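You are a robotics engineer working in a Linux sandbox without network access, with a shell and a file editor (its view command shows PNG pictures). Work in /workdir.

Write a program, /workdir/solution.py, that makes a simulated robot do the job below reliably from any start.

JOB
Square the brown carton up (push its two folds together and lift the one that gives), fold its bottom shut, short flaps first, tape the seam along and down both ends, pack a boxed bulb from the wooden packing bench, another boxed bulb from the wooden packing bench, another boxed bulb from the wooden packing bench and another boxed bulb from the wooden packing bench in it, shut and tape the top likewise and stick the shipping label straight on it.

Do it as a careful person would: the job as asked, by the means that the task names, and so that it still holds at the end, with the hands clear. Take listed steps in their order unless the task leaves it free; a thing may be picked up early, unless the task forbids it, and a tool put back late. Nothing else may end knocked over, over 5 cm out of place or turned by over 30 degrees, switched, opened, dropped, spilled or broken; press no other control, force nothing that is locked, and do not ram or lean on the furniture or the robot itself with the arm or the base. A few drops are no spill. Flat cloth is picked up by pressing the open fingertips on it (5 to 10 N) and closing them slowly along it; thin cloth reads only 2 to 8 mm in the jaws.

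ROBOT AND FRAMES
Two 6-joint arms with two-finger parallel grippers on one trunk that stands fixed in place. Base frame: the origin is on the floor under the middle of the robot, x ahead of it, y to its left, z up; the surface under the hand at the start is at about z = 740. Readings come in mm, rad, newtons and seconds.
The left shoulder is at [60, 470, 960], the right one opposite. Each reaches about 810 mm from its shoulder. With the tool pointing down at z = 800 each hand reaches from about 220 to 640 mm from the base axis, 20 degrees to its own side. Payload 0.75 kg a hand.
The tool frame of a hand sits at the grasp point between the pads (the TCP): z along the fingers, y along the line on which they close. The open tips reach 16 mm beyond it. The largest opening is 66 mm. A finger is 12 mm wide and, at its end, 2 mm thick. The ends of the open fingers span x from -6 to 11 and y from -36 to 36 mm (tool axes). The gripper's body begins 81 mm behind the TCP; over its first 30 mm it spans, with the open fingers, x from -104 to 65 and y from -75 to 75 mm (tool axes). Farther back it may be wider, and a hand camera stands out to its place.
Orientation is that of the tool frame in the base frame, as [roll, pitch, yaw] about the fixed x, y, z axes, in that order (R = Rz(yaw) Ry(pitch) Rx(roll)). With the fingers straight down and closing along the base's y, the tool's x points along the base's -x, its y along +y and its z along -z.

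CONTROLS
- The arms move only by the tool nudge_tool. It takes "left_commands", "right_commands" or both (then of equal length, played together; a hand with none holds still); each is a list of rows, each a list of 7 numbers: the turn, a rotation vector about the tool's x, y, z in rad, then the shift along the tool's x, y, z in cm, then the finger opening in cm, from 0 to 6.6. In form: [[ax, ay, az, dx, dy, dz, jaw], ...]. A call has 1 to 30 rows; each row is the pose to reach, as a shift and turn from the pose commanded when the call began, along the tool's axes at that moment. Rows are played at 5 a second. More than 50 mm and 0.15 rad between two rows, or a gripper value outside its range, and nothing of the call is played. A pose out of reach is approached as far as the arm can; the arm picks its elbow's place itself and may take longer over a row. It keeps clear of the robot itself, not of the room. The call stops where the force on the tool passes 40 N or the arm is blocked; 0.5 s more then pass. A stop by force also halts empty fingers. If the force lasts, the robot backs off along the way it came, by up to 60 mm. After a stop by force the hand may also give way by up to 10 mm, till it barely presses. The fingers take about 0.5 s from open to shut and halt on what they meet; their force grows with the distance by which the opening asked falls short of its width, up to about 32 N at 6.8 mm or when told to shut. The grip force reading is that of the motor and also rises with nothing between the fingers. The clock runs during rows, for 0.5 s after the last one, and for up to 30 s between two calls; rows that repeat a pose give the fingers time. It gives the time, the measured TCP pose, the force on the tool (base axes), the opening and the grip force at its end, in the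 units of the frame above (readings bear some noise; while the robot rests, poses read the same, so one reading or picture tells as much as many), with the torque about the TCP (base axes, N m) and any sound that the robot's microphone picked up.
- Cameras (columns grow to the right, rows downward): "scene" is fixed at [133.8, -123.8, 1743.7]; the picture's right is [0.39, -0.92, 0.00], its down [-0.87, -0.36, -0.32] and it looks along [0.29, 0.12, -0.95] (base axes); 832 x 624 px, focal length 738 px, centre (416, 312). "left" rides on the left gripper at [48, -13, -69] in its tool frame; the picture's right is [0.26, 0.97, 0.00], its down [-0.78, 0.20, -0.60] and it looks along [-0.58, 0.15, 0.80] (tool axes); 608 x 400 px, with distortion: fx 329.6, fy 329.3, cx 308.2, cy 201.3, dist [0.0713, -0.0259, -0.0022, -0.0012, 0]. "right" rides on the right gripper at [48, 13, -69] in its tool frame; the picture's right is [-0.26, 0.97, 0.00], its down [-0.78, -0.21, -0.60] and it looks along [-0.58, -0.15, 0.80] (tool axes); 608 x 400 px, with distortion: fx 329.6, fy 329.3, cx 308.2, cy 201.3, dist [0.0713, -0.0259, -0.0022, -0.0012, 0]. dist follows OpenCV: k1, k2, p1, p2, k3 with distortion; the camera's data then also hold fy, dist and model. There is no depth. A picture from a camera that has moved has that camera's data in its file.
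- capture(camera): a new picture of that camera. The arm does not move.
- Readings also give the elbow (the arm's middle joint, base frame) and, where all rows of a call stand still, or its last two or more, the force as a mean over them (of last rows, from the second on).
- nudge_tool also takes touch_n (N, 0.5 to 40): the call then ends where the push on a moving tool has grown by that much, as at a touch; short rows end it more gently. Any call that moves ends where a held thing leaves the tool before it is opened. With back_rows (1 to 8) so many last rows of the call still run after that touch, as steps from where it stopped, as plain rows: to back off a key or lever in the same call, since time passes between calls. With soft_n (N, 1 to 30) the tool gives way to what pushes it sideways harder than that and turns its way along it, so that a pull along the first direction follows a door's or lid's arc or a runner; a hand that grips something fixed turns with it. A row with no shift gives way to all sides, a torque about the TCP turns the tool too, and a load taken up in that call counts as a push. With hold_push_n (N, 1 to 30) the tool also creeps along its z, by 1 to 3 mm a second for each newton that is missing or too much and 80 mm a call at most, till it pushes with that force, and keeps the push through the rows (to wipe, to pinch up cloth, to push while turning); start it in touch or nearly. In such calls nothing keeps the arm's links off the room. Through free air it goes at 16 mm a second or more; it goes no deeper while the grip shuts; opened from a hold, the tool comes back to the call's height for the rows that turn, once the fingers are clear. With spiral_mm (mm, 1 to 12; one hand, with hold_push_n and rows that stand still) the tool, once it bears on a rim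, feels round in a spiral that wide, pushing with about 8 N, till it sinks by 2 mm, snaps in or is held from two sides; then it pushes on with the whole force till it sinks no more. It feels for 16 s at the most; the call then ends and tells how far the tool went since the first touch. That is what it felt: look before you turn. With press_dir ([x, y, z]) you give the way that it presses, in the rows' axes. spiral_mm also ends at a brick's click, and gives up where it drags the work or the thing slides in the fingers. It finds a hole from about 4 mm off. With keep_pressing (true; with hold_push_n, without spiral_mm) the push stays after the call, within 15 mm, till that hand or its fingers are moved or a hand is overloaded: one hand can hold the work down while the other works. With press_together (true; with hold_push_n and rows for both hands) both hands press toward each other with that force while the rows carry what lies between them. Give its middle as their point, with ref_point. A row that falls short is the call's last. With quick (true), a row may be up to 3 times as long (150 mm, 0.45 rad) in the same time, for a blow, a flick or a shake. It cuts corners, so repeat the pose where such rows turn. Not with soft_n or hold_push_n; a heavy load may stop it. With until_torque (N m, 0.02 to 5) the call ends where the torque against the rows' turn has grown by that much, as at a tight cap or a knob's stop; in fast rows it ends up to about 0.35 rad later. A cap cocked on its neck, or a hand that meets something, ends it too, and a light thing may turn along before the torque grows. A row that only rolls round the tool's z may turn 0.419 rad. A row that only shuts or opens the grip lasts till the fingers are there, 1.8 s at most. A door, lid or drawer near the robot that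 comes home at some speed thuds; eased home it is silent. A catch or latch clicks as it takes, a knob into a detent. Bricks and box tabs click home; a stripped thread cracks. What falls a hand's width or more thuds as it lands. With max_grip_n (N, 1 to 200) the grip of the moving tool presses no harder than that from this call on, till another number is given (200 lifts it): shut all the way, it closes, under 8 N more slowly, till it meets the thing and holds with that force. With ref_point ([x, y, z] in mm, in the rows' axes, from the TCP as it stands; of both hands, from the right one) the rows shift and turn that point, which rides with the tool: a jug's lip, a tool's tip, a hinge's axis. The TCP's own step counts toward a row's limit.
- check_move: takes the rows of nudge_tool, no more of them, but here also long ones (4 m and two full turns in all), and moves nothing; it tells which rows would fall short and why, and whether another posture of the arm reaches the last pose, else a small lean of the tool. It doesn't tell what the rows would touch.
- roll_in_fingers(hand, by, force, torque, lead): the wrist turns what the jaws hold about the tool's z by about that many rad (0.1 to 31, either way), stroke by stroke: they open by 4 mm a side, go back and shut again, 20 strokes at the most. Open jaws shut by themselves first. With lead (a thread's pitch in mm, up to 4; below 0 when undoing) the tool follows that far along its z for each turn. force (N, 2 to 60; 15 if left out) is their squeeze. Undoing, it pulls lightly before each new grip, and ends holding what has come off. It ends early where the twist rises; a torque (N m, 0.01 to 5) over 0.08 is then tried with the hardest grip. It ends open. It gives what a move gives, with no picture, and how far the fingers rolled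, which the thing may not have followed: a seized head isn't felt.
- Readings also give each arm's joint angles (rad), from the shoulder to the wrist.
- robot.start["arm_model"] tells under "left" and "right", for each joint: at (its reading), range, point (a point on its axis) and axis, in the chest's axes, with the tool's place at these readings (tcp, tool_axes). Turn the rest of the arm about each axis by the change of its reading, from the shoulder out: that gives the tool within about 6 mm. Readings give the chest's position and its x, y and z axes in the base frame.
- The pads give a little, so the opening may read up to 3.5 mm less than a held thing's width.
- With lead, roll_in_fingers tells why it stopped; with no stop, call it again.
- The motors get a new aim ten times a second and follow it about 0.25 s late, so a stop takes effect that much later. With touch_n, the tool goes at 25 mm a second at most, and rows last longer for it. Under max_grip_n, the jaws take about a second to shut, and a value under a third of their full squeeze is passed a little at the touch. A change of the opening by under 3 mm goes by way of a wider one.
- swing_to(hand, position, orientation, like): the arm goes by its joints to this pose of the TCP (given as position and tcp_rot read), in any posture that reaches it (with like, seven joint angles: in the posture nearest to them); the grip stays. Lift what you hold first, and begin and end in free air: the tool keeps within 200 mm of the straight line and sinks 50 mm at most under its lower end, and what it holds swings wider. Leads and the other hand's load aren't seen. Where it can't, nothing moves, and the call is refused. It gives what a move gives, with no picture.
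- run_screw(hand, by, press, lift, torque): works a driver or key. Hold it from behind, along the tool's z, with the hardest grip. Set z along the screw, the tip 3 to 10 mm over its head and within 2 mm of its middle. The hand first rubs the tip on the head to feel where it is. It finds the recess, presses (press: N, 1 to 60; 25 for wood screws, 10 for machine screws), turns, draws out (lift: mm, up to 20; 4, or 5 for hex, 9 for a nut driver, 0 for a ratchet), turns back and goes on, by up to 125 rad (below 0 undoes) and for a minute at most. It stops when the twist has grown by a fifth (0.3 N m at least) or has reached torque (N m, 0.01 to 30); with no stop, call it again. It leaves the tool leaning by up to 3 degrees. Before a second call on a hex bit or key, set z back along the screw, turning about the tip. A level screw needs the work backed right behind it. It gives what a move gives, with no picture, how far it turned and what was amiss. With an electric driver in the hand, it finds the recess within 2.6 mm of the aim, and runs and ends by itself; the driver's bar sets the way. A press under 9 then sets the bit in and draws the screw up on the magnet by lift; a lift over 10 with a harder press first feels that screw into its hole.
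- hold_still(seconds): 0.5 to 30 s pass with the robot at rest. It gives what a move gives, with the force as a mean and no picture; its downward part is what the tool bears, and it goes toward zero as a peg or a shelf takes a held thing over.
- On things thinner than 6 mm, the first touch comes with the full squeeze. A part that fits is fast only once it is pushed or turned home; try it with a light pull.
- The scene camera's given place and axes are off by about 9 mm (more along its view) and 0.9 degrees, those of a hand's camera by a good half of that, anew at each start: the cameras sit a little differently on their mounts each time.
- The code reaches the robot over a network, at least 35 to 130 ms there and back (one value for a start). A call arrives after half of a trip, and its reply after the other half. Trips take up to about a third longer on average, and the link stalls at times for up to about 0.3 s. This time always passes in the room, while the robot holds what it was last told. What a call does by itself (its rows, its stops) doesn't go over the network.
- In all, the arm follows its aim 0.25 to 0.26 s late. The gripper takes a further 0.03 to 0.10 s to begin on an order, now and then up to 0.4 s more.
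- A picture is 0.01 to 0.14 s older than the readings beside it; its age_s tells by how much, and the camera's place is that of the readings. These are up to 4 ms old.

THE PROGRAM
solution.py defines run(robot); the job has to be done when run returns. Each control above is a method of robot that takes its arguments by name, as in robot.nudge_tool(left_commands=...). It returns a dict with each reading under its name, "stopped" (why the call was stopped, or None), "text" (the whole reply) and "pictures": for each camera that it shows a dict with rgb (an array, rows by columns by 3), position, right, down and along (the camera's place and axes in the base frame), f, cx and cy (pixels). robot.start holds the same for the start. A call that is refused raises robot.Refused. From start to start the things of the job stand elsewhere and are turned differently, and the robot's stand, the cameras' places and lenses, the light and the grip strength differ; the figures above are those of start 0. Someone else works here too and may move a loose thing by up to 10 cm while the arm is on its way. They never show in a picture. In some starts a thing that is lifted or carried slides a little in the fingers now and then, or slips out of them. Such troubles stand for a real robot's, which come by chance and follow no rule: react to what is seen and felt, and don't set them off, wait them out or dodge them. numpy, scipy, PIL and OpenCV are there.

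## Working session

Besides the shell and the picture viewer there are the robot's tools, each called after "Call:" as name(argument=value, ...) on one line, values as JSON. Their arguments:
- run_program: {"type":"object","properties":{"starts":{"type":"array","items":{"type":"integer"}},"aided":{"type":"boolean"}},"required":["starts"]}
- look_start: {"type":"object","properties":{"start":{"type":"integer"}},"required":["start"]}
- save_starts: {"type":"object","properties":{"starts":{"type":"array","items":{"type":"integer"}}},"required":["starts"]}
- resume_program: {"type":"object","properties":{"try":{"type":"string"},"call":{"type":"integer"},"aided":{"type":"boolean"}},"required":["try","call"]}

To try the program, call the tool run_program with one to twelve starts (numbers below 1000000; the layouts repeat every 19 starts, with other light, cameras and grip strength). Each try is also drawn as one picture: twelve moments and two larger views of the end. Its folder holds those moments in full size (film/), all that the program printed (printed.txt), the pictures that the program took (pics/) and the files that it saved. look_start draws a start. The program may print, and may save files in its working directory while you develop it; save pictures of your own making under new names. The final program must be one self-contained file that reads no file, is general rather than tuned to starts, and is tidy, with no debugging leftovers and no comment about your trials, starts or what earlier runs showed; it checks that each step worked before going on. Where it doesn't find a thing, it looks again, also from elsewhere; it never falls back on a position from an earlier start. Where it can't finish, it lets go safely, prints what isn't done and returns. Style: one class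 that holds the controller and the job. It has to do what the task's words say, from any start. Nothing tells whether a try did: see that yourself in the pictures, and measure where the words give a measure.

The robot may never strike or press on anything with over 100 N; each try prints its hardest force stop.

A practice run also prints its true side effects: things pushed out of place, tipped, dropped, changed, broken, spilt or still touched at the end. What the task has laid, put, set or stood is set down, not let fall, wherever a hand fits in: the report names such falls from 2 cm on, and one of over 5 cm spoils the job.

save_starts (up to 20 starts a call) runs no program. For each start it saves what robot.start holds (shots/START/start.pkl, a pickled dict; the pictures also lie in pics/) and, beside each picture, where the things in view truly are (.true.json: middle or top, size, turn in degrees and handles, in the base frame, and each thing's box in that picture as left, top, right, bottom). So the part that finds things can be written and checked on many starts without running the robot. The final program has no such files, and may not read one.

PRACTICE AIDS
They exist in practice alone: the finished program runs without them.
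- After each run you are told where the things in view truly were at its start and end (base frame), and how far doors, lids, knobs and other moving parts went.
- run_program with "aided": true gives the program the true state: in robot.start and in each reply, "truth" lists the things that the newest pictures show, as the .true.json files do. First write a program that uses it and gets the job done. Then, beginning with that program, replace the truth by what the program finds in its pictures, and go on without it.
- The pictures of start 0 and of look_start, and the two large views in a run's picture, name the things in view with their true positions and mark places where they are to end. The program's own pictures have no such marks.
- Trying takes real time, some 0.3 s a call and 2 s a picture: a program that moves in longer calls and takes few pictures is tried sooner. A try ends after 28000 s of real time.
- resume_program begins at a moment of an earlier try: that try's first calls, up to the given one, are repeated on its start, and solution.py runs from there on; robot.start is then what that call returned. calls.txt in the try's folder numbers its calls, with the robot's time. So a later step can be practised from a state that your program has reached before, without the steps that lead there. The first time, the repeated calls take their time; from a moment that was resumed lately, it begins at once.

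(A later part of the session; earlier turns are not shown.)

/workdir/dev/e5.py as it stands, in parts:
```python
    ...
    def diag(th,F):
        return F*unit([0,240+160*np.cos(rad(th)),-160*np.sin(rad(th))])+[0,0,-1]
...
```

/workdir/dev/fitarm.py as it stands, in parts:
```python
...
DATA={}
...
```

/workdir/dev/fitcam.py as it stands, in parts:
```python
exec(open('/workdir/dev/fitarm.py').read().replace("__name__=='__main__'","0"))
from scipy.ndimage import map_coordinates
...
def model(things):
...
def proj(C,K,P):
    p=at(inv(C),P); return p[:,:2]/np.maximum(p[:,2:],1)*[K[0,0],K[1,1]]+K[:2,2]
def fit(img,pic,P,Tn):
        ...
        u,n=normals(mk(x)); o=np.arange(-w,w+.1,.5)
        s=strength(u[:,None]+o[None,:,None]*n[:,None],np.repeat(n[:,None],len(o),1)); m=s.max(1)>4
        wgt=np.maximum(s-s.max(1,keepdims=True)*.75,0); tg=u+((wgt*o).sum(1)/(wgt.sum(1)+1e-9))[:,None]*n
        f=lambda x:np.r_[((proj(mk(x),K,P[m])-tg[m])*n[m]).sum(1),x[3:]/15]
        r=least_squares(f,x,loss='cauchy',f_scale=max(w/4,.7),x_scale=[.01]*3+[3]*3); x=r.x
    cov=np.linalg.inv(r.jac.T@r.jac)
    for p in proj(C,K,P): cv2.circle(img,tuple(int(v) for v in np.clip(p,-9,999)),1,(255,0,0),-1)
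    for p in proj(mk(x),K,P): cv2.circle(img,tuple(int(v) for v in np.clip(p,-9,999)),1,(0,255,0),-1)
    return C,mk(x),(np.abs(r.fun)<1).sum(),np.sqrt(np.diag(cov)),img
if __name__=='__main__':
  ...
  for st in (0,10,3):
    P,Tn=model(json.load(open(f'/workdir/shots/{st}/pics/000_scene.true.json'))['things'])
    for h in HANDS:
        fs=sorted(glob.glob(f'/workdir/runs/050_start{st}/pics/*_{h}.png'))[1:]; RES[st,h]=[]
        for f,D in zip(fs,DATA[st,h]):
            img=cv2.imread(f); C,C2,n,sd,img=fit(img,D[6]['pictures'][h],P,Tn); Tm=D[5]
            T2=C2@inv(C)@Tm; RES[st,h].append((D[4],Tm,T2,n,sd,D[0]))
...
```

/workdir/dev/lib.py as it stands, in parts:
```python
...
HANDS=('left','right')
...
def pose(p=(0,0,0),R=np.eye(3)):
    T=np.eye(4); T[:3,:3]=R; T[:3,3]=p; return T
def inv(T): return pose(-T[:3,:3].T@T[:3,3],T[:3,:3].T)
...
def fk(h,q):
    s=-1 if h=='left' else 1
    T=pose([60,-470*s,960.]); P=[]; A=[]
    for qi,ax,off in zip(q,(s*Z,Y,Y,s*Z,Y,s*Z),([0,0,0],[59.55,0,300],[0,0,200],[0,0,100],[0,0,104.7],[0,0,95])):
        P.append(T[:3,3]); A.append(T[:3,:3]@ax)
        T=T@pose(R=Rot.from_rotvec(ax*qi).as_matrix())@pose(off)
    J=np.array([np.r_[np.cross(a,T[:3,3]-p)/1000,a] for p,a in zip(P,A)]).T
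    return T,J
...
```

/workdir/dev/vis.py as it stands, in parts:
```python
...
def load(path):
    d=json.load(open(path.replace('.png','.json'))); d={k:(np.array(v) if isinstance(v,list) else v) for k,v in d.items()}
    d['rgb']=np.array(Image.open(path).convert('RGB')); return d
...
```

```bash
cd /workdir/dev; cat > fitmodel.py <<'EOF'
exec(open('/workdir/dev/fitcam.py').read().replace("__name__=='__main__'","0").replace("return C,mk(x),(np.abs(r.fun)<1).sum(),np.sqrt(np.diag(cov)),img","k=np.abs(r.fun[:-3])<1.5; return C,mk(x),K,P[m][k],tg[m][k],n[m][k]"))
if not os.path.exists('/tmp/edges.pkl'):
    E={}
    for st in (0,10,3):
        P,Tn=model(json.load(open(f'/workdir/shots/{st}/pics/000_scene.true.json'))['things'])
        for h in HANDS:
            fs=sorted(glob.glob(f'/workdir/runs/050_start{st}/pics/*_{h}.png'))[1:]
            E[st,h]=[fit(cv2.imread(f),D[6]['pictures'][h],P,Tn) for f,D in zip(fs,DATA[st,h])]
    pickle.dump(E,open('/tmp/edges.pkl','wb'))
E=pickle.load(open('/tmp/edges.pkl','rb'))
def true(h,D,x):
    q=D[4]; g=D[3]@[1,1,1.]
    return fk(h,q+x[:6]+x[12:18]*g+x[18:24]*np.tanh(g/.01)+x[24:30]*np.tanh(D[0]/.01))[0]
SC=np.r_[[.03]*6,[.01]*3,[4]*3,[.05]*6,[.02]*6,[.02]*6]
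for (st,h),Es in E.items():
    Ds=DATA[st,h]
    for name,use in (('off',range(12)),('off+flex',range(18)),('off+lashg',list(range(12))+list(range(18,24))),('off+flex+dir',list(range(18))+list(range(24,30))),('all',range(30))):
        use=list(use)
        def f(y,split=False):
            x=np.zeros(30); x[use]=y*SC[use]; o=[]
            for D,(C,C2,K,P,tg,n) in zip(Ds,Es):
                Ct=true(h,D,x)@inv(D[5])@C@pose(x[9:12],Rot.from_rotvec(x[6:9]).as_matrix())
                o.append(((proj(Ct,K,P)-tg)*n).sum(1))
            return o if split else np.r_[np.concatenate(o)*.3,y]
        r=least_squares(f,np.zeros(len(use)),loss='soft_l1',f_scale=1); x=np.zeros(30); x[use]=r.x*SC[use]
        print(st,h,name,'med px',np.array([np.sqrt((o**2).mean()) for o in f(r.x,True)]).round(1))
        if name in('off+flex','all'): print('     off',(x[:6]*1000).round(),'cam',(x[6:9]*1000).round(),x[9:12].round(),'flex',(x[12:18]*1000).round(),'lg',(x[18:24]*1000).round(),'dir',(x[24:]*1000).round())
EOF
time python3 fitmodel.py
```

```text
joint 0
   0 left fric,sag [0.67] res 2.7 mean 0.2 | kp -507 sag 0.0 res 2.7
   0 right fric,sag [3.06] res 1.9 mean 1.3 | kp -1475 sag 0.0 res 3.4
   10 left fric,sag [3.54] res 3.8 mean 2.9 | kp 625 sag 0.0 res 4.6
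   10 right fric,sag [2.04] res 2.1 mean 0.2 | kp -697 sag 0.0 res 2.9
   3 left fric,sag [3.74] res 4.5 mean 2.6 | kp -204 sag 0.0 res 4.9
   3 right fric,sag [2.67] res 2.6 mean 0.8 | kp 11175 sag 0.0 res 3.6
joint 1
   0 left fric,sag [11.55 16.25] res 4.4 mean 14.6 | kp -739 sag 14.6 res 12.1
   0 right fric,sag [10.9  14.62] res 5.2 mean 14.4 | kp -494 sag 14.6 res 11.8
   10 left fric,sag [13.12 17.12] res 2.8 mean 16.3 | kp -231 sag 15.8 res 12.9
   10 right fric,sag [12.55 12.87] res 3.6 mean 13.2 | kp 55 sag 9.5 res 11.2
   3 left fric,sag [12.34 16.34] res 4.8 mean 15.8 | kp 341 sag 13.6 res 12.8
   3 right fric,sag [11.56 14.6 ] res 4.5 mean 14.2 | kp 66 sag 9.0 res 10.8
joint 2
   0 left fric,sag [ 7.86 11.51] res 6.9 mean 7.7 | kp 121 sag 11.5 res 6.9
   0 right fric,sag [ 7.84 12.25] res 8.4 mean 9.6 | kp 128 sag 12.5 res 9.1
   10 left fric,sag [7.92 7.67] res 2.7 mean 5.6 | kp 141 sag 8.9 res 4.4
   10 right fric,sag [ 8.51 16.09] res 4.6 mean 12.2 | kp 95 sag 18.2 res 3.9
   3 left fric,sag [ 8.36 10.11] res 6.6 mean 7.1 | kp 148 sag 11.8 res 8.5
   3 right fric,sag [ 6.93 12.63] res 5.6 mean 9.6 | kp 132 sag 13.9 res 5.8
joint 3
   0 left fric,sag [ 5.39 75.49] res 2.9 mean -0.5 | kp -524 sag 172.9 res 4.2
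   0 right fric,sag [ 5.45 55.06] res 3.8 mean -1.1 | kp -66 sag 140.9 res 5.6
   10 left fric,sag [ 2.94 99.09] res 2.5 mean -1.2 | kp 1174 sag 151.6 res 3.1
   10 right fric,sag [ 4.92 83.24] res 3.1 mean -1.0 | kp 91 sag 131.7 res 5.0
   3 left fric,sag [ 3.19 87.85] res 2.1 mean -1.4 | kp 72 sag 138.1 res 2.2
   3 right fric,sag [ 4.92 88.63] res 4.1 mean -1.8 | kp 70 sag 129.6 res 5.5
joint 4
   0 left fric,sag [  3.09 -16.44] res 3.9 mean 0.4 | kp -638 sag 42.2 res 4.7
   0 right fric,sag [ 2.1  43.53] res 4.9 mean 0.8 | kp -1040 sag 85.0 res 5.3
   10 left fric,sag [ 5.82 53.15] res 5.3 mean 3.2 | kp -1766 sag 132.5 res 6.6
   10 right fric,sag [ 6.28 -4.83] res 2.7 mean -0.2 | kp -133 sag 108.6 res 4.8
   3 left fric,sag [ 4.9  53.19] res 7.8 mean 2.2 | kp 901 sag 93.7 res 8.7
   3 right fric,sag [3.82 4.56] res 4.9 mean 1.5 | kp -243 sag 70.6 res 5.5
joint 5
   0 left fric,sag [3.97 0.  ] res 4.5 mean -1.7 | kp 17 sag 0.0 res 5.9
   0 right fric,sag [3.96 0.  ] res 4.1 mean 0.4 | kp 8 sag 0.0 res 4.7
   10 left fric,sag [3.31 0.  ] res 1.6 mean 1.6 | kp 7 sag 0.0 res 2.9
   10 right fric,sag [1.51 0.  ] res 4.9 mean -1.3 | kp 23 sag 0.0 res 4.9
   3 left fric,sag [6.17 0.  ] res 3.3 mean 1.7 | kp 16 sag -0.0 res 7.0
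   3 right fric,sag [ 1.34 -0.  ] res 4.7 mean 1.6 | kp -13 sag 0.0 res 4.4
0 left off med px [1.8 0.9 2.1 0.7 1.2 1.1 0.9 2.  0.8 1.4 0.7 1.  1.1 1.1]
0 left off+flex med px [1.7 0.7 1.9 1.  1.  0.9 0.7 2.  0.6 1.  0.7 0.7 0.9 1. ]
     off [ 13.  19.   7. -44.   4. -28.] cam [ 3. -2.  3.] [ 0.  0. -1.] flex [ -0.  -9. -27. -56. -22.   0.] lg [0. 0. 0. 0. 0. 0.] dir [0. 0. 0. 0. 0. 0.]
0 left off+lashg med px [1.7 0.9 2.  0.7 1.1 1.  1.1 2.  1.  1.4 0.7 1.  1.1 1. ]
0 left off+flex+dir med px [1.6 0.7 1.7 1.  1.1 0.8 0.6 1.7 0.7 0.9 0.8 0.7 0.9 1. ]
0 left all med px [1.5 0.7 1.7 0.9 1.1 0.7 0.6 1.6 0.7 1.  0.8 0.8 0.9 1. ]
     off [ 13.  15.  -1. -43.   6. -29.] cam [ 4. -2.  3.] [ 0.  1. -1.] flex [ -0.  -7. -18. -63.  54.  -0.] lg [ 0.  6. -0.  1. -2.  0.] dir [-2.  0.  1. -1.  1.  1.]
0 right off med px [0.7 0.5 1.  1.1 0.5 0.6 0.7 0.7 0.6 0.5 0.6 0.6 0.6 0.9]
0 right off+flex med px [0.7 0.5 0.9 1.  0.5 0.7 0.7 0.6 0.6 0.5 0.6 0.5 0.6 0.8]
     off [  5.   9. -12. -15.   4.  13.] cam [-4.  0.  2.] [  0.  -3. -10.] flex [ -0.  -4.  10. -16. -47.   0.] lg [0. 0. 0. 0. 0. 0.] dir [0. 0. 0. 0. 0. 0.]
0 right off+lashg med px [0.7 0.5 1.  1.1 0.5 0.6 0.7 0.7 0.6 0.5 0.6 0.6 0.6 0.9]
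0 right off+flex+dir med px [0.7 0.5 0.9 0.9 0.5 0.6 0.7 0.6 0.6 0.5 0.6 0.5 0.6 0.8]
0 right all med px [0.7 0.5 0.9 0.9 0.5 0.6 0.6 0.6 0.6 0.5 0.6 0.5 0.6 0.8]
     off [  6.  11.  -9. -16.   5.  14.] cam [-4.  0.  2.] [  1.  -3. -11.] flex [  0.  -6.   5.  -3. -54.  -0.] lg [-0.  5. -4. -1.  0. -0.] dir [ 0.  0. -1. -1.  0.  1.]
10 left off med px [2.8 2.2 0.9 3.6 3.4 2.2 1.1 0.8 1.  1.5 2.5 0.8 1.1 1.4]
10 left off+flex med px [2.6 1.9 1.1 3.9 2.5 1.9 0.9 0.7 0.8 0.9 2.  0.7 0.8 1.6]
     off [ 14.  26.  26. -46.   1. -19.] cam [ 6. -7. -1.] [-2.  5. -1.] flex [ -0. -13. -58. -86.  11.   0.] lg [0. 0. 0. 0. 0. 0.] dir [0. 0. 0. 0. 0. 0.]
10 left off+lashg med px [2.8 2.1 0.9 3.6 3.4 2.2 1.1 0.8 1.  1.5 2.5 0.9 1.  1.5]
10 left off+flex+dir med px [2.6 1.8 1.1 3.8 2.5 1.8 0.8 0.8 0.9 0.8 2.1 0.7 0.9 1.5]
10 left all med px [2.5 1.9 1.1 3.7 2.5 1.7 0.8 0.7 0.9 0.9 2.1 0.7 0.9 1.5]
     off [ 14.  25.  18. -45.   2. -19.] cam [ 6. -6. -1.] [-2.  5. -1.] flex [ -0. -19. -62. -94.  79.   0.] lg [-0. 10.  7.  1. -2.  0.] dir [-1.  1. -1.  0.  0.  0.]
10 right off med px [1.  0.8 1.6 1.  1.  1.2 0.8 0.9 0.9 1.1 0.9 0.6 1.  0.9]
10 right off+flex med px [0.9 0.7 1.6 0.9 0.9 1.2 0.8 0.8 0.9 1.  0.9 0.6 1.  0.8]
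     off [-10.   9.  -7.  19.  11.  -2.] cam [-11.   2.   2.] [-2.  2.  7.] flex [  0.  -3.   3. -30. -57.   0.] lg [0. 0. 0. 0. 0. 0.] dir [0. 0. 0. 0. 0. 0.]
10 right off+lashg med px [0.9 0.7 1.6 0.9 0.9 1.1 0.7 0.8 0.9 1.1 0.9 0.6 1.  0.9]
10 right off+flex+dir med px [0.9 0.7 1.4 1.  0.9 1.1 0.8 0.9 0.9 1.  0.9 0.6 1.  0.9]
10 right all med px [0.8 0.7 1.4 1.  0.9 1.1 0.7 0.9 0.9 1.  0.8 0.6 1.  0.9]
     off [-9.  8. -5. 17. 11. -2.] cam [-11.   3.   4.] [-2.  2.  6.] flex [ -0.  -3.  -3.  26. -87.   0.] lg [ 0.  4. -2. -2.  1. -0.] dir [-0. -0. -1. -1. -1.  2.]
3 left off med px [0.9 0.7 0.8 0.8 0.9 0.8 0.8 0.6 0.8 4.2 0.7 0.5 0.7 1.2]
3 left off+flex med px [0.7 0.7 0.8 0.8 0.9 0.6 0.7 0.6 0.8 4.  0.6 0.6 0.7 0.8]
     off [ 19.   0.  -9. -39.  -7.  31.] cam [-0. -0. -2.] [-5.  3.  2.] flex [-0.  4.  8. 59. 56.  0.] lg [0. 0. 0. 0. 0. 0.] dir [0. 0. 0. 0. 0. 0.]
3 left off+lashg med px [0.8 0.7 0.8 0.8 0.8 0.7 0.8 0.6 0.8 4.1 0.7 0.6 0.7 1.1]
3 left off+flex+dir med px [0.7 0.7 0.7 0.8 0.9 0.6 0.7 0.6 0.7 4.  0.6 0.5 0.7 0.8]
3 left all med px [0.7 0.7 0.7 0.8 0.9 0.6 0.7 0.6 0.7 4.1 0.6 0.5 0.7 0.8]
     off [ 19.   1.  -4. -38.  -7.  31.] cam [-0.  0. -1.] [-5.  3.  2.] flex [-0.  2.  3. 62. 25.  0.] lg [ 0.  1. -2. -0.  1.  0.] dir [ 0. -0. -1. -0.  0. -0.]
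3 right off med px [0.9 1.8 1.3 1.1 1.1 0.7 1.2 1.3 1.4 1.1 1.1 1.2 1.  1.8]
3 right off+flex med px [0.9 2.  1.  1.1 0.9 0.7 1.2 1.3 1.4 0.8 0.8 0.8 0.8 1.1]
     off [  31.   21.  -16. -100.   15.   -4.] cam [-12.   0.  -1.] [ 0.  2. 13.] flex [  0. -12.   6. -52. -82.   0.] lg [0. 0. 0. 0. 0. 0.] dir [0. 0. 0. 0. 0. 0.]
3 right off+lashg med px [1.  1.7 1.3 1.2 1.  0.8 1.2 1.3 1.4 1.1 0.9 1.1 1.  1.5]
3 right off+flex+dir med px [0.8 1.8 0.9 1.  0.9 0.7 1.2 1.4 1.4 0.8 0.9 0.8 0.8 1.1]
3 right all med px [0.8 1.7 0.9 1.  0.9 0.6 1.1 1.4 1.4 0.8 0.8 0.8 0.8 1. ]
     off [  33.   17.  -14. -102.   15.   -2.] cam [-12.   2.   1.] [ 1.  2. 13.] flex [  -0.  -12.    7.    0. -141.    0.] lg [-0.  7. -6. -2.  2.  0.] dir [-0. -0. -1. -1. -1.  3.]
real	0m51.949s
user	1m6.298s
sys	0m4.039s
```

```bash
cd /workdir/dev; cat layouts.py | head -40; cat e5.py e7.py; cat mock.py; cat b.sh m.py; python3 - <<'EOF'
import json
for t in json.load(open('/workdir/shots/0/pics/000_scene.true.json'))['things']: print({k:v for k,v in t.items() if k not in ('box',)})
EOF
```

```text
import pickle, json, glob, numpy as np, cv2
def things(k):
    out={}; bulbs=[]
    for f in glob.glob(f'/workdir/shots/{k}/pics/*.true.json'):
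        T=json.load(open(f)); T=T if isinstance(T,list) else T.get('things',T)
        for t in T:
            if t['name']=='boxed bulb':
                if all(b['centre']!=t['centre'] for b in bulbs): bulbs.append(t)
            else: out[t['name'].replace('brown carton ','')]=t
    return out,bulbs
if __name__=='__main__':
    S=.3; W,H=int(1300*S),int(620*S); im=np.full((H*5,W*4,3),255,'u1')
    for k in range(19):
        o,b=things(k); t0=im[(k//4)*H:(k//4+1)*H,(k%4)*W:(k%4+1)*W]
        def px(p): return np.int32(np.stack([(500-p[...,1])*S,(820-p[...,0])*S],-1))
        def box(c,sz,yaw,col):
            a=np.radians(yaw); u=np.array([np.cos(a),np.sin(a)]); v=np.array([-u[1],u[0]])
            P=np.array([np.array(c[:2])+u*i*sz[0]/2+v*j*sz[1]/2 for i,j in((1,1),(1,-1),(-1,-1),(-1,1))]); cv2.polylines(t0,[px(P)],True,col,1,cv2.LINE_AA)
        for y in range(-800,501,100): cv2.line(t0,tuple(px(np.array([200,y]))),tuple(px(np.array([820,y]))),(225,225,225) if y else (150,150,150))
        for x in range(200,801,100): cv2.line(t0,tuple(px(np.array([x,-800]))),tuple(px(np.array([x,500]))),(225,225,225))
        lw=o.get('left wall',o.get('back wall')); yaw=np.degrees(np.arctan2(-lw['axis'][1],-lw['axis'][0]))-90
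        u=np.array([np.cos(np.radians(yaw)),np.sin(np.radians(yaw))]); c=np.array(lw['centre'][:2])+(120 if 'left wall' in o else -80)*u
        box(c,(400,272),yaw,(0,90,160))
        for t in b: box(t['centre'],t['size'],t['yaw'],(0,160,0))
        for n,col in(('label feeder',(90,0,0)),('carton leaflet',(0,0,0)),('red tape gun',(0,0,255)),('shipping label',(200,100,0))):
            if n in o: box(o[n]['centre'],o[n]['size'],o[n]['yaw'],col)
        cv2.putText(t0,str(k),(3,14),0,.5,(0,0,0))
        g=o.get('red tape gun',{}); print(k,'carton',c.round(),round(yaw),'leaf',o.get('carton leaflet',{}).get('centre'),o.get('carton leaflet',{}).get('yaw'),'gun',g.get('centre'),g.get('yaw'),'feeder',o.get('label feeder',{}).get('centre'),o.get('label feeder',{}).get('yaw'),len(b))
    cv2.imwrite('/tmp/m.png',im)
def run(robot):
    s=Base(robot); s.resume('019_start10')
    A=np.array([385,82,s.zl]); B=np.array([385,82-240,s.zr+3.5])
    RL=aim([0,-np.tan(rad(42)),-1],-X)
    L=lambda F,d=0: push(s,'left',tip(A+[0,2+d,0],RL),[0,-F,-1.5])
    def Rr(th,F):
        tilt=np.interp(th,[0,20,85,160],[12,12,-18,-18]); xt=np.interp(th,[0,30,85],[0,0,28])
        R=turn(Y,-xt)@turn(X,tilt)@DOWN
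        P=B+160*np.array([0,-np.cos(rad(th)),np.sin(rad(th))])+[0,0,3.5]
        return push(s,'right',pose(P-R@[0,7,4],R),F)
    def diag(th,F):
        return F*unit([0,240+160*np.cos(rad(th)),-160*np.sin(rad(th))])+[0,0,-1]
    Fm=lambda th: np.interp(th,[0,12,40,90],[20,18,10,8])
    for ths in ((10,15,20,25,30),(35,40,45,50,55,60),(65,70,75,80,85,90)):
        s.play({'left':[L(diag(t,Fm(t))[1]) for t in np.repeat(ths,2)],'right':[Rr(t,diag(t,Fm(t))) for t in np.linspace(ths[0]-2.5,ths[-1],2*len(ths))]})
    s.cap()
    s.both([L(0)],[Rr(92,[0,4,-12])],speed=20)
    s.move('left',L(0,40),speed=50)
    s.move('left',sh(L(0,150),[0,0,80]))
    for ths in ((95,100,105,110),(115,120,125,130),(135,140,145,150,155)):
        s.move('right',*[Rr(t,[0,np.interp(t,[90,150],[4,2]),np.interp(t,[90,130],[-12,-6])]) for t in ths],speed=50)
    s.cap()
    for ths in ((145,135,125),(115,105),(95,85),(75,65)):
        s.move('right',*[Rr(t,[0,0,np.interp(t,[90,130],[-3,-3])]) for t in ths],speed=50)
    s.move('right',sh(s.cmd['right'],[0,-60,40]))
    s.cap()
def go(robot):
    s=Base(robot); s.resume('020_start10'); s.cap()
    c0,yaw0=box(s); say(c0,yaw0)
    def hands(c,yaw,roll,gap=0,F=0):
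        B=pose(c,turn(Z,yaw)@turn(Y,roll))
        return {h:push(s,h,B@tip([0,sg*(122+gap),25],aim(-sg*Y,-X)),B[:3,1]*-sg*F) for h,sg in SG.items()}
    for h in HANDS:
        T=sh(hands(c0,yaw0,0,50)[h],[0,0,80]); say(ik(h,T),s.q(h))
        s.swing(h,T,jaw=66)
    two(s,[hands(c0,yaw0,0,25)]); two(s,[hands(c0,yaw0,0,0,8)],speed=30); s.cap()
    c1=np.array([385,-10,876.])
    way=[]
    for r in range(0,91,10):
        t=r/90; c=c0+(c1-c0)*t; c[2]=740+136*np.sin(rad(r))+83*np.cos(rad(r))+50
        c[0]=min(c[0],541-136*np.cos(rad(r))-83*np.sin(rad(r)))
        way.append(hands(c,yaw0*(1-t),r,0,8))
    for w in way:
        two(s,[w]); s.cap(); I=inv(boxT(s)); say('      in box',[at(I,tipof(s.now(h))).round(0) for h in HANDS],[round(float(np.degrees(np.arcsin((I@s.now(h))[2,0])))) for h in HANDS])
    assert s.truth['brown carton']['tilt']>75
    two(s,[hands(c1+[0,0,-4],0,90,0,8)],speed=30); s.cap()
    two(s,[hands(c1,0,90,30)],speed=40); s.cap()
    two(s,[{h:sh(s.cmd[h],[0,SG[h]*30,170]) for h in HANDS}])
    s.cap()
    say('== short flaps')
    c,yaw=box(s); say(c,yaw); B=pose(c+[0,0,52],turn(Z,yaw))
    def fl(h,a,r=None):
        sg=SG[h]; tilt=np.interp(a,[0,70,120],[35,25,10]); r=np.interp(a,[60,110],[66,52])
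        P=[15,sg*(120-r*np.sin(rad(a))+4*np.cos(rad(a))),r*np.cos(rad(a))+3*np.sin(rad(a))]
        return B@tip(P,turn(Y,-15)@turn(X,-sg*tilt)@DOWN)
    two(s,[{h:sh(fl(h,-25),[0,SG[h]*20,30]) for h in HANDS}]); two(s,[{h:fl(h,-25) for h in HANDS}],jaw=0)
    for rng in (range(-10,41,10),range(50,111,10)):
        two(s,[{h:fl(h,a) for h in HANDS} for a in rng],speed=50)
    robot.hold_still(seconds=25)
    two(s,[{h:fl(h,a) for h in HANDS} for a in (90,70,50,30)],speed=50)
    two(s,[{h:sh(s.cmd[h],[-30,SG[h]*100,60]) for h in HANDS}])
    s.cap()
    say('== long flaps')
    c,yaw=box(s); say(c,yaw); B=pose(c+[0,0,56],turn(Z,yaw))
    def lf(h,a):
        sg=SG[h]; r=np.interp(a,[40,90],[66,58])
        P=[-sg*(80-r*np.sin(rad(a))+5*np.cos(rad(a))),sg*14,r*np.cos(rad(a))+3*np.sin(rad(a))]
        return B@tip(P,side(sg,45,-15))
    two(s,[{h:sh(lf(h,-25),[0,0,60]) for h in HANDS},{h:lf(h,-25) for h in HANDS}])
    for rng in ((-10,0,10),(20,30),(40,50),(60,70,80),(90,100)):
        two(s,[{h:lf(h,a) for h in HANDS} for a in rng],speed=40); s.cap()
# kinematic stand-in: python3 mock.py [start | run:time]
import sys,pickle,os,json,copy,numpy as np
from scipy.spatial.transform import Rotation as Rot
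L={}; exec(open('/workdir/dev/lib.py').read().replace("_log=open(","_log=None and open("),L); pose,ik,fk=L['pose'],L['ik'],L['fk']
class Mock:
    class Refused(Exception): pass
    def __init__(s,st,truth):
        s.start=st; st['truth']=s.truth=truth; s.t=st['time']; s.n=0
        s.T={h:pose(st[h+'_position'],Rot.from_euler('xyz',st[h+'_tcp_rot']).as_matrix()) for h in('left','right')}
        s.q={h:np.delete(st[h+'_joint angles'],2) for h in s.T}; s.j={h:st[h+'_opening'] for h in s.T}
    def reply(s,text='',pic=None):
        r={'stopped':None,'text':text,'time':s.t,'truth':s.truth,'pictures':{pic:dict(PICS[pic])} if pic else {}}; s.n+=1
        for h,T in s.T.items():
            r.update({h+'_position':list(T[:3,3]),h+'_tcp_rot':list(Rot.from_matrix(T[:3,:3]).as_euler('xyz')),h+'_ft_force':[0,0,0],h+'_moment':[0,0,0],h+'_opening':s.j[h],h+'_gripper_force':0,h+'_joint angles':list(np.insert(s.q[h],2,0))})
        return r
    def nudge_tool(s,left_commands=None,right_commands=None,**kw):
        text=''; json.dumps([left_commands,right_commands,kw])
        assert not(left_commands and right_commands) or len(left_commands)==len(right_commands)
        for h,rows in (('left',left_commands),('right',right_commands)):
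            if not rows: continue
            assert len(rows)<=30; T0=s.T[h]
            for i,r in enumerate(rows):
                T=T0@pose(np.array(r[3:6])*10,Rot.from_rotvec(r[:3]).as_matrix()); D=L['inv'](s.T[h])@T
                assert np.linalg.norm(D[:3,3])<=50 and np.linalg.norm(L['rotvec'](D[:3,:3]))<=.15 and 0<=r[6]<=6.6,(h,i,D,r)
                qs=ik(h,T); q=min(qs,key=lambda q:np.abs(q-s.q[h]).max()) if qs else None
                if q is None or np.abs(q-s.q[h]).max()>.9: print('MOCK',h,'out of reach',i,T[:3,3].round(),s.q[h].round(2),q); text=h+' hand out of reach'; break
                s.T[h]=T; s.q[h]=q; s.j[h]=r[6]*10
        s.t+=.2*len(left_commands or right_commands)+.6
        return s.reply(text)
    def swing_to(s,hand,position,orientation,like=None):
        T=pose(position,Rot.from_euler('xyz',orientation).as_matrix()); ref=np.delete(like,2) if like else s.q[hand]
        s.q[hand]=min(ik(hand,T),key=lambda q:np.abs(q-ref).sum()); s.T[hand]=T; s.t+=3; return s.reply()
    def capture(s,camera): return s.reply(pic=camera)
    def hold_still(s,seconds): s.t+=seconds; return s.reply()
a=sys.argv[1] if len(sys.argv)>1 else '10'
k=a if ':' not in a else '10'
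st=pickle.load(open(f'/workdir/shots/{k}/start.pkl','rb')); PICS=st['pictures']
truth=json.load(open(f'/workdir/shots/{k}/pics/000_scene.true.json'))['things']
if ':' in a:
    import glob
    run,t=a.split(':'); rec=pickle.load(open(glob.glob(f'/workdir/runs/{run}_*/rec.pkl')[0],'rb'))
    r=[x for x in (y[1] for y in rec) if x['time']<=float(t)+.1][-1]; st=dict(r,pictures=PICS); truth=r.get('truth',[])
os.makedirs('/tmp/mock',exist_ok=True); os.chdir('/tmp/mock')
G={'__name__':'s'}; exec(compile(open('/workdir/solution.py').read(),'solution.py','exec'),G)
m=Mock(st,truth); G['run'](m); print('mock done',m.n,'calls',round(m.t-st['time']),'s')
#!/bin/bash
cd /workdir/dev; cat "$@" > ../solution.py; python3 -m py_compile ../solution.py
#!/usr/bin/env python3
import sys,glob,os
from PIL import Image, ImageDraw
# m.py run cols scale crop|- ids... (ids: number, 'all', 'scene', 'left', 'right', or a file name in the run)
run,cols,sc,crop=sys.argv[1],int(sys.argv[2]),float(sys.argv[3]),sys.argv[4]
d=sorted(glob.glob(f'/workdir/runs/{run}_*'))[0] if run!='last' else sorted(glob.glob('/workdir/runs/*'))[-1]
if os.path.exists('/tmp/m.png'): os.remove('/tmp/m.png')
fs=[]
for i in sys.argv[5:]:
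    if i.isdigit(): fs+=glob.glob(f'{d}/pics/{int(i):03d}_*.png')
    elif i=='all': fs+=sorted(glob.glob(f'{d}/pics/*.png'))
    elif i in('scene','left','right'): fs+=sorted(glob.glob(f'{d}/pics/*{i}.png'))
    else: fs+=sorted(glob.glob(f'{d}/{i}'))
ims=[]
for f in fs:
    im=Image.open(f).convert('RGB')
    if f.endswith(('_left.png','_right.png')): im=im.rotate(180)
    elif crop!='-': im=im.crop(tuple(int(x) for x in crop.split(',')))
    im=im.resize((int(im.width*sc),int(im.height*sc)),Image.LANCZOS)
    ImageDraw.Draw(im).text((3,3),f.split('/')[-1],fill=(255,255,0)); ims.append(im)
w=max(i.width for i in ims); h=max(i.height for i in ims)
W=Image.new('RGB',(w*min(cols,len(ims)),h*((len(ims)+cols-1)//cols)))
for j,im in enumerate(ims): W.paste(im,((j%cols)*w,(j//cols)*h))
W.save('/tmp/m.png'); print(W.size)
{'name': 'boxed bulb', 'centre': [303.0, 70.0, 764.0], 'size': [88.0, 48.0, 48.0], 'yaw': 3.0, 'tilt': 0, 'foot_top_z': [740.0, 788.0]}
{'name': 'brown carton inside', 'top': [340.0, -140.0, 823.0], 'size': [228.0, 148.0], 'yaw': -90.0}
{'name': 'boxed bulb', 'centre': [407.0, 20.0, 764.0], 'size': [88.0, 48.0, 48.0], 'yaw': 178.0, 'tilt': 0, 'foot_top_z': [740.0, 788.0]}
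{'name': 'boxed bulb', 'centre': [435.0, 164.0, 764.0], 'size': [88.0, 48.0, 48.0], 'yaw': 5.0, 'tilt': 0, 'foot_top_z': [740.0, 788.0]}
{'name': 'boxed bulb', 'centre': [309.0, 165.0, 764.0], 'size': [88.0, 48.0, 48.0], 'yaw': -4.0, 'tilt': 0, 'foot_top_z': [740.0, 788.0]}
{'name': 'shipping label', 'centre': [575.0, 115.0, 815.0], 'size': [76.0, 114.0, 0.0], 'yaw': -90.0, 'tilt': 0, 'foot_top_z': [814.0, 816.0]}
{'name': 'brown carton left wall', 'centre': [390.0, -100.0, 748.0], 'moves': 'turns', 'axis': [-1.0, 0.0, 0.0], 'pivot': [390.0, -180.0, 749.0], 'now': 2.0, 'shut_open': [90.0, 0.0]}
{'name': 'brown carton back wall', 'centre': [390.0, -300.0, 751.0], 'moves': 'turns', 'axis': [-1.0, 0.0, 0.0], 'pivot': [390.0, -420.0, 749.0], 'now': 178.0, 'shut_open': [90.0, 0.0]}
{'name': 'brown carton front bottom flap', 'centre': [294.0, -140.0, 742.0], 'handles': [[261.0, -101.0, 742.0]], 'moves': 'turns', 'axis': [0.0, 1.0, 0.0], 'pivot': [334.0, -140.0, 742.0], 'now': 0.0, 'shut_open': [90.0, 0.0]}
{'name': 'brown carton left bottom flap', 'centre': [298.0, -100.0, 748.0], 'handles': [[265.0, -125.0, 749.0]], 'moves': 'turns', 'axis': [0.0, -1.0, 0.03], 'pivot': [338.0, -100.0, 748.0], 'now': 0.0, 'shut_open': [90.0, 0.0]}
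{'name': 'brown carton front top flap', 'centre': [486.0, -140.0, 742.0], 'handles': [[519.0, -140.0, 742.0]], 'moves': 'turns', 'axis': [0.0, -1.0, 0.0], 'pivot': [446.0, -140.0, 742.0], 'now': 0.0, 'shut_open': [90.0, 0.0]}
{'name': 'brown carton back bottom flap', 'centre': [294.0, -300.0, 751.0], 'handles': [[262.0, -339.0, 751.0]], 'moves': 'turns', 'axis': [0.0, -1.0, 0.0], 'pivot': [334.0, -300.0, 751.0], 'now': 0.0, 'shut_open': [90.0, 0.0]}
{'name': 'brown carton left top flap', 'centre': [482.0, -100.0, 748.0], 'handles': [[515.0, -100.0, 748.0]], 'moves': 'turns', 'axis': [0.0, 1.0, -0.03], 'pivot': [442.0, -100.0, 748.0], 'now': 0.0, 'shut_open': [90.0, 0.0]}
{'name': 'brown carton back top flap', 'centre': [486.0, -300.0, 751.0], 'handles': [[519.0, -300.0, 751.0]], 'moves': 'turns', 'axis': [0.0, 1.0, 0.0], 'pivot': [446.0, -300.0, 751.0], 'now': 0.0, 'shut_open': [90.0, 0.0]}
{'name': 'label feeder', 'centre': [601.0, 115.0, 777.0], 'size': [120.0, 118.0, 75.0], 'yaw': -90.0, 'tilt': 0, 'foot_top_z': [740.0, 815.0]}
{'name': 'carton leaflet', 'centre': [642.0, -190.0, 873.0], 'size': [420.0, 193.0, 265.0], 'yaw': -90.0, 'tilt': 0, 'foot_top_z': [740.0, 1005.0]}
```

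View /workdir/start0/pics/000_scene.png

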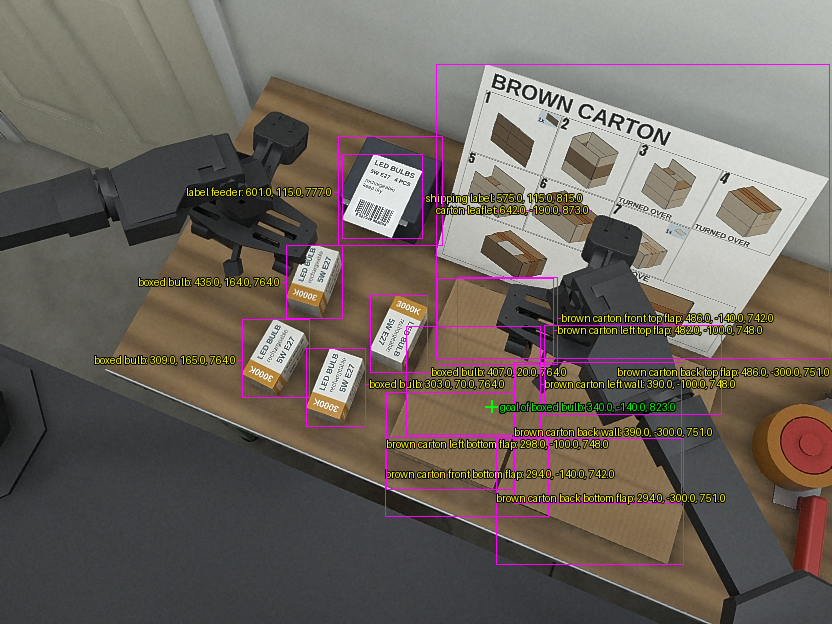

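```bash
cd /workdir/dev; python3 layouts.py; cat ../runs/018_start10/solution.py | sed -n '/^def run/,$p' | tail -45;  cat ../runs/019_start10/solution.py | sed -n '/^def run/,$p' | tail -30
```

```text
0 carton [ 390. -220.] -90 leaf [642.0, -190.0, 873.0] -90.0 gun None None feeder [601.0, 115.0, 777.0] -90.0 4
1 carton [ 447. -308.] -88 leaf [692.0, -240.0, 873.0] -90.0 gun None None feeder None None 4
2 carton [ 403. -310.] -100 leaf None None gun None None feeder [634.0, 73.0, 777.0] -104.0 4
3 carton [ 425. -177.] -97 leaf None None gun None None feeder [688.0, 197.0, 777.0] -77.0 4
4 carton [ 390. -220.] -90 leaf [642.0, -190.0, 873.0] -90.0 gun None None feeder None None 4
5 carton [ 406. -176.] -107 leaf [692.0, -140.0, 873.0] -90.0 gun None None feeder None None 4
6 carton [ 385. -278.] -84 leaf None None gun None None feeder None None 4
7 carton [ 373. -204.] -103 leaf [647.0, -188.0, 873.0] -90.0 gun None None feeder None None 4
8 carton [ 396. -188.] -82 leaf [694.0, -125.0, 873.0] -90.0 gun None None feeder None None 4
9 carton [ 422. -183.] -78 leaf None None gun None None feeder [615.0, 141.0, 777.0] -89.0 4
10 carton [ 390. -120.] -90 leaf None None gun None None feeder [601.0, 215.0, 777.0] -90.0 4
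11 carton [ 387. -199.] -74 leaf None None gun None None feeder [671.0, 212.0, 777.0] -98.0 4
12 carton [ 383. -236.] -74 leaf None None gun None None feeder [655.0, 134.0, 777.0] -91.0 4
13 carton [ 404. -196.] -80 leaf [692.0, -153.0, 873.0] -92.0 gun None None feeder None None 4
14 carton [ 440. -170.] -90 leaf None None gun None None feeder [651.0, 165.0, 777.0] -90.0 4
15 carton [ 390. -220.] -90 leaf None None gun None None feeder [601.0, 115.0, 777.0] -90.0 4
16 carton [ 430. -307.] -80 leaf None None gun None None feeder [655.0, 109.0, 777.0] -67.0 4
17 carton [ 390. -273.] -99 leaf None None gun None None feeder None None 4
18 carton [ 390. -220.] -90 leaf None None gun None None feeder [601.0, 115.0, 777.0] -90.0 4
def run(robot):
    s=Base(robot)
    s.both([pose([300,400,980],DOWN)],[pose([300,-420,980],DOWN)],speed=240)
    s.cap()
    bulbs=sorted([t for t in s.tr if t['name']=='boxed bulb'],key=lambda t:-t['centre'][1])
    spots=[(275,385),(420,385),(350,385),(495,385)]
    bulbs.sort(key=lambda t:t['centre'][0])
    spots=[(275,380),(347,380),(419,380),(491,380)]
    for b,sp in zip(bulbs,spots):
        yaw=(b['yaw']+90)%180-90
        R=turn(Z,yaw)@DOWN; p=np.array([*b['centre'][:2],776.])
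        R2=turn(Z,90)@DOWN
        s.move('left',pose(p+[0,0,70],R),jaw=66,speed=240)
        s.move('left',pose(p,R),speed=120)
        s.grip('left',0,max_grip_n=8)
        q=np.array([*sp,776.])
        s.move('left',pose(p+[0,0,70],R),pose(q+[0,0,70],R2),pose(q+[0,0,10],R2),speed=200)
        s.move('left',pose(q-[0,0,15],R2),touch_n=3)
        s.grip('left',62,max_grip_n=200)
        s.move('left',pose(q+[0,0,70],R2))
    s.cap()
    say('== squaring')
    A=np.array([385,80,740.]); C=A-[0,400,0]
    RL=aim([0,-np.tan(rad(42)),-1],-X); RR=aim([0,np.tan(rad(12)),-1],-X)
    s.both([tip(A+[0,20,110],RL),tip(A+[0,20,25],RL)],[tip(C+[0,-25,100],RR),tip(C+[0,-25,25],RR)],jaw={'left':0,'right':0})
    s.move('left',tip(A+[0,20,-20],RL),speed=20,touch_n=3)
    s.move('right',tip(C+[0,-25,-20],RR),speed=20,touch_n=3)
    s.zl=tipof(s.now('left'))[2]; s.zr=tipof(s.now('right'))[2]; say(s.zl,s.zr)
    s.keep()
def run(robot):
    s=Base(robot); s.resume('018_start10')
    back=s.cmd['left'].copy()
    R=turn(Z,-11)@DOWN; p=np.array([287,167,772.]); R2=turn(Z,90)@DOWN; q=np.array([347,380,776.])
    s.move('left',sh(back,[0,0,100]),pose(p+[0,0,80],R),jaw=66,speed=240)
    s.move('left',pose(p,R),speed=120); s.grip('left',0,max_grip_n=8)
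    s.move('left',pose(p+[0,0,70],R),pose(q+[0,0,70],R2),pose(q+[0,0,10],R2),speed=200)
    s.move('left',pose(q-[0,0,15],R2),touch_n=3); s.grip('left',62,max_grip_n=200)
    s.move('left',pose(q+[0,0,90],R2))
    s.move('left',sh(back,[0,0,100]),sh(back,[0,0,20]),jaw=0); s.move('left',sh(back,[0,0,-2]),speed=30)
    say('== squeeze')
    A=np.array([385,80,s.zl]); C=np.array([385,-320,s.zr+3])
    RL=aim([0,-np.tan(rad(42)),-1],-X); RR=aim([0,np.tan(rad(12)),-1],-X)
    L=lambda F,d=0: push(s,'left',tip(A+[0,2+d,0],RL),[0,-F,-1.5])
    Rr=lambda F,dz: push(s,'right',tip(C+[0,-4,dz],RR),[0,F,0])
    s.both([L(0)],[Rr(0,0)],speed=25)
    s.both([L(10)],[Rr(10,0)],speed=20)
    s.both([L(12)],[Rr(12,18)],speed=20)
    for F in (15,18,21,24,27,30):
        s.both([L(F)],[Rr(F,18)],speed=20); s.grip('left',0)
        if s.truth['left wall']['now']>4: break
    s.cap(); s.A=A; s.C=C; s.F=F; s.keep()
```

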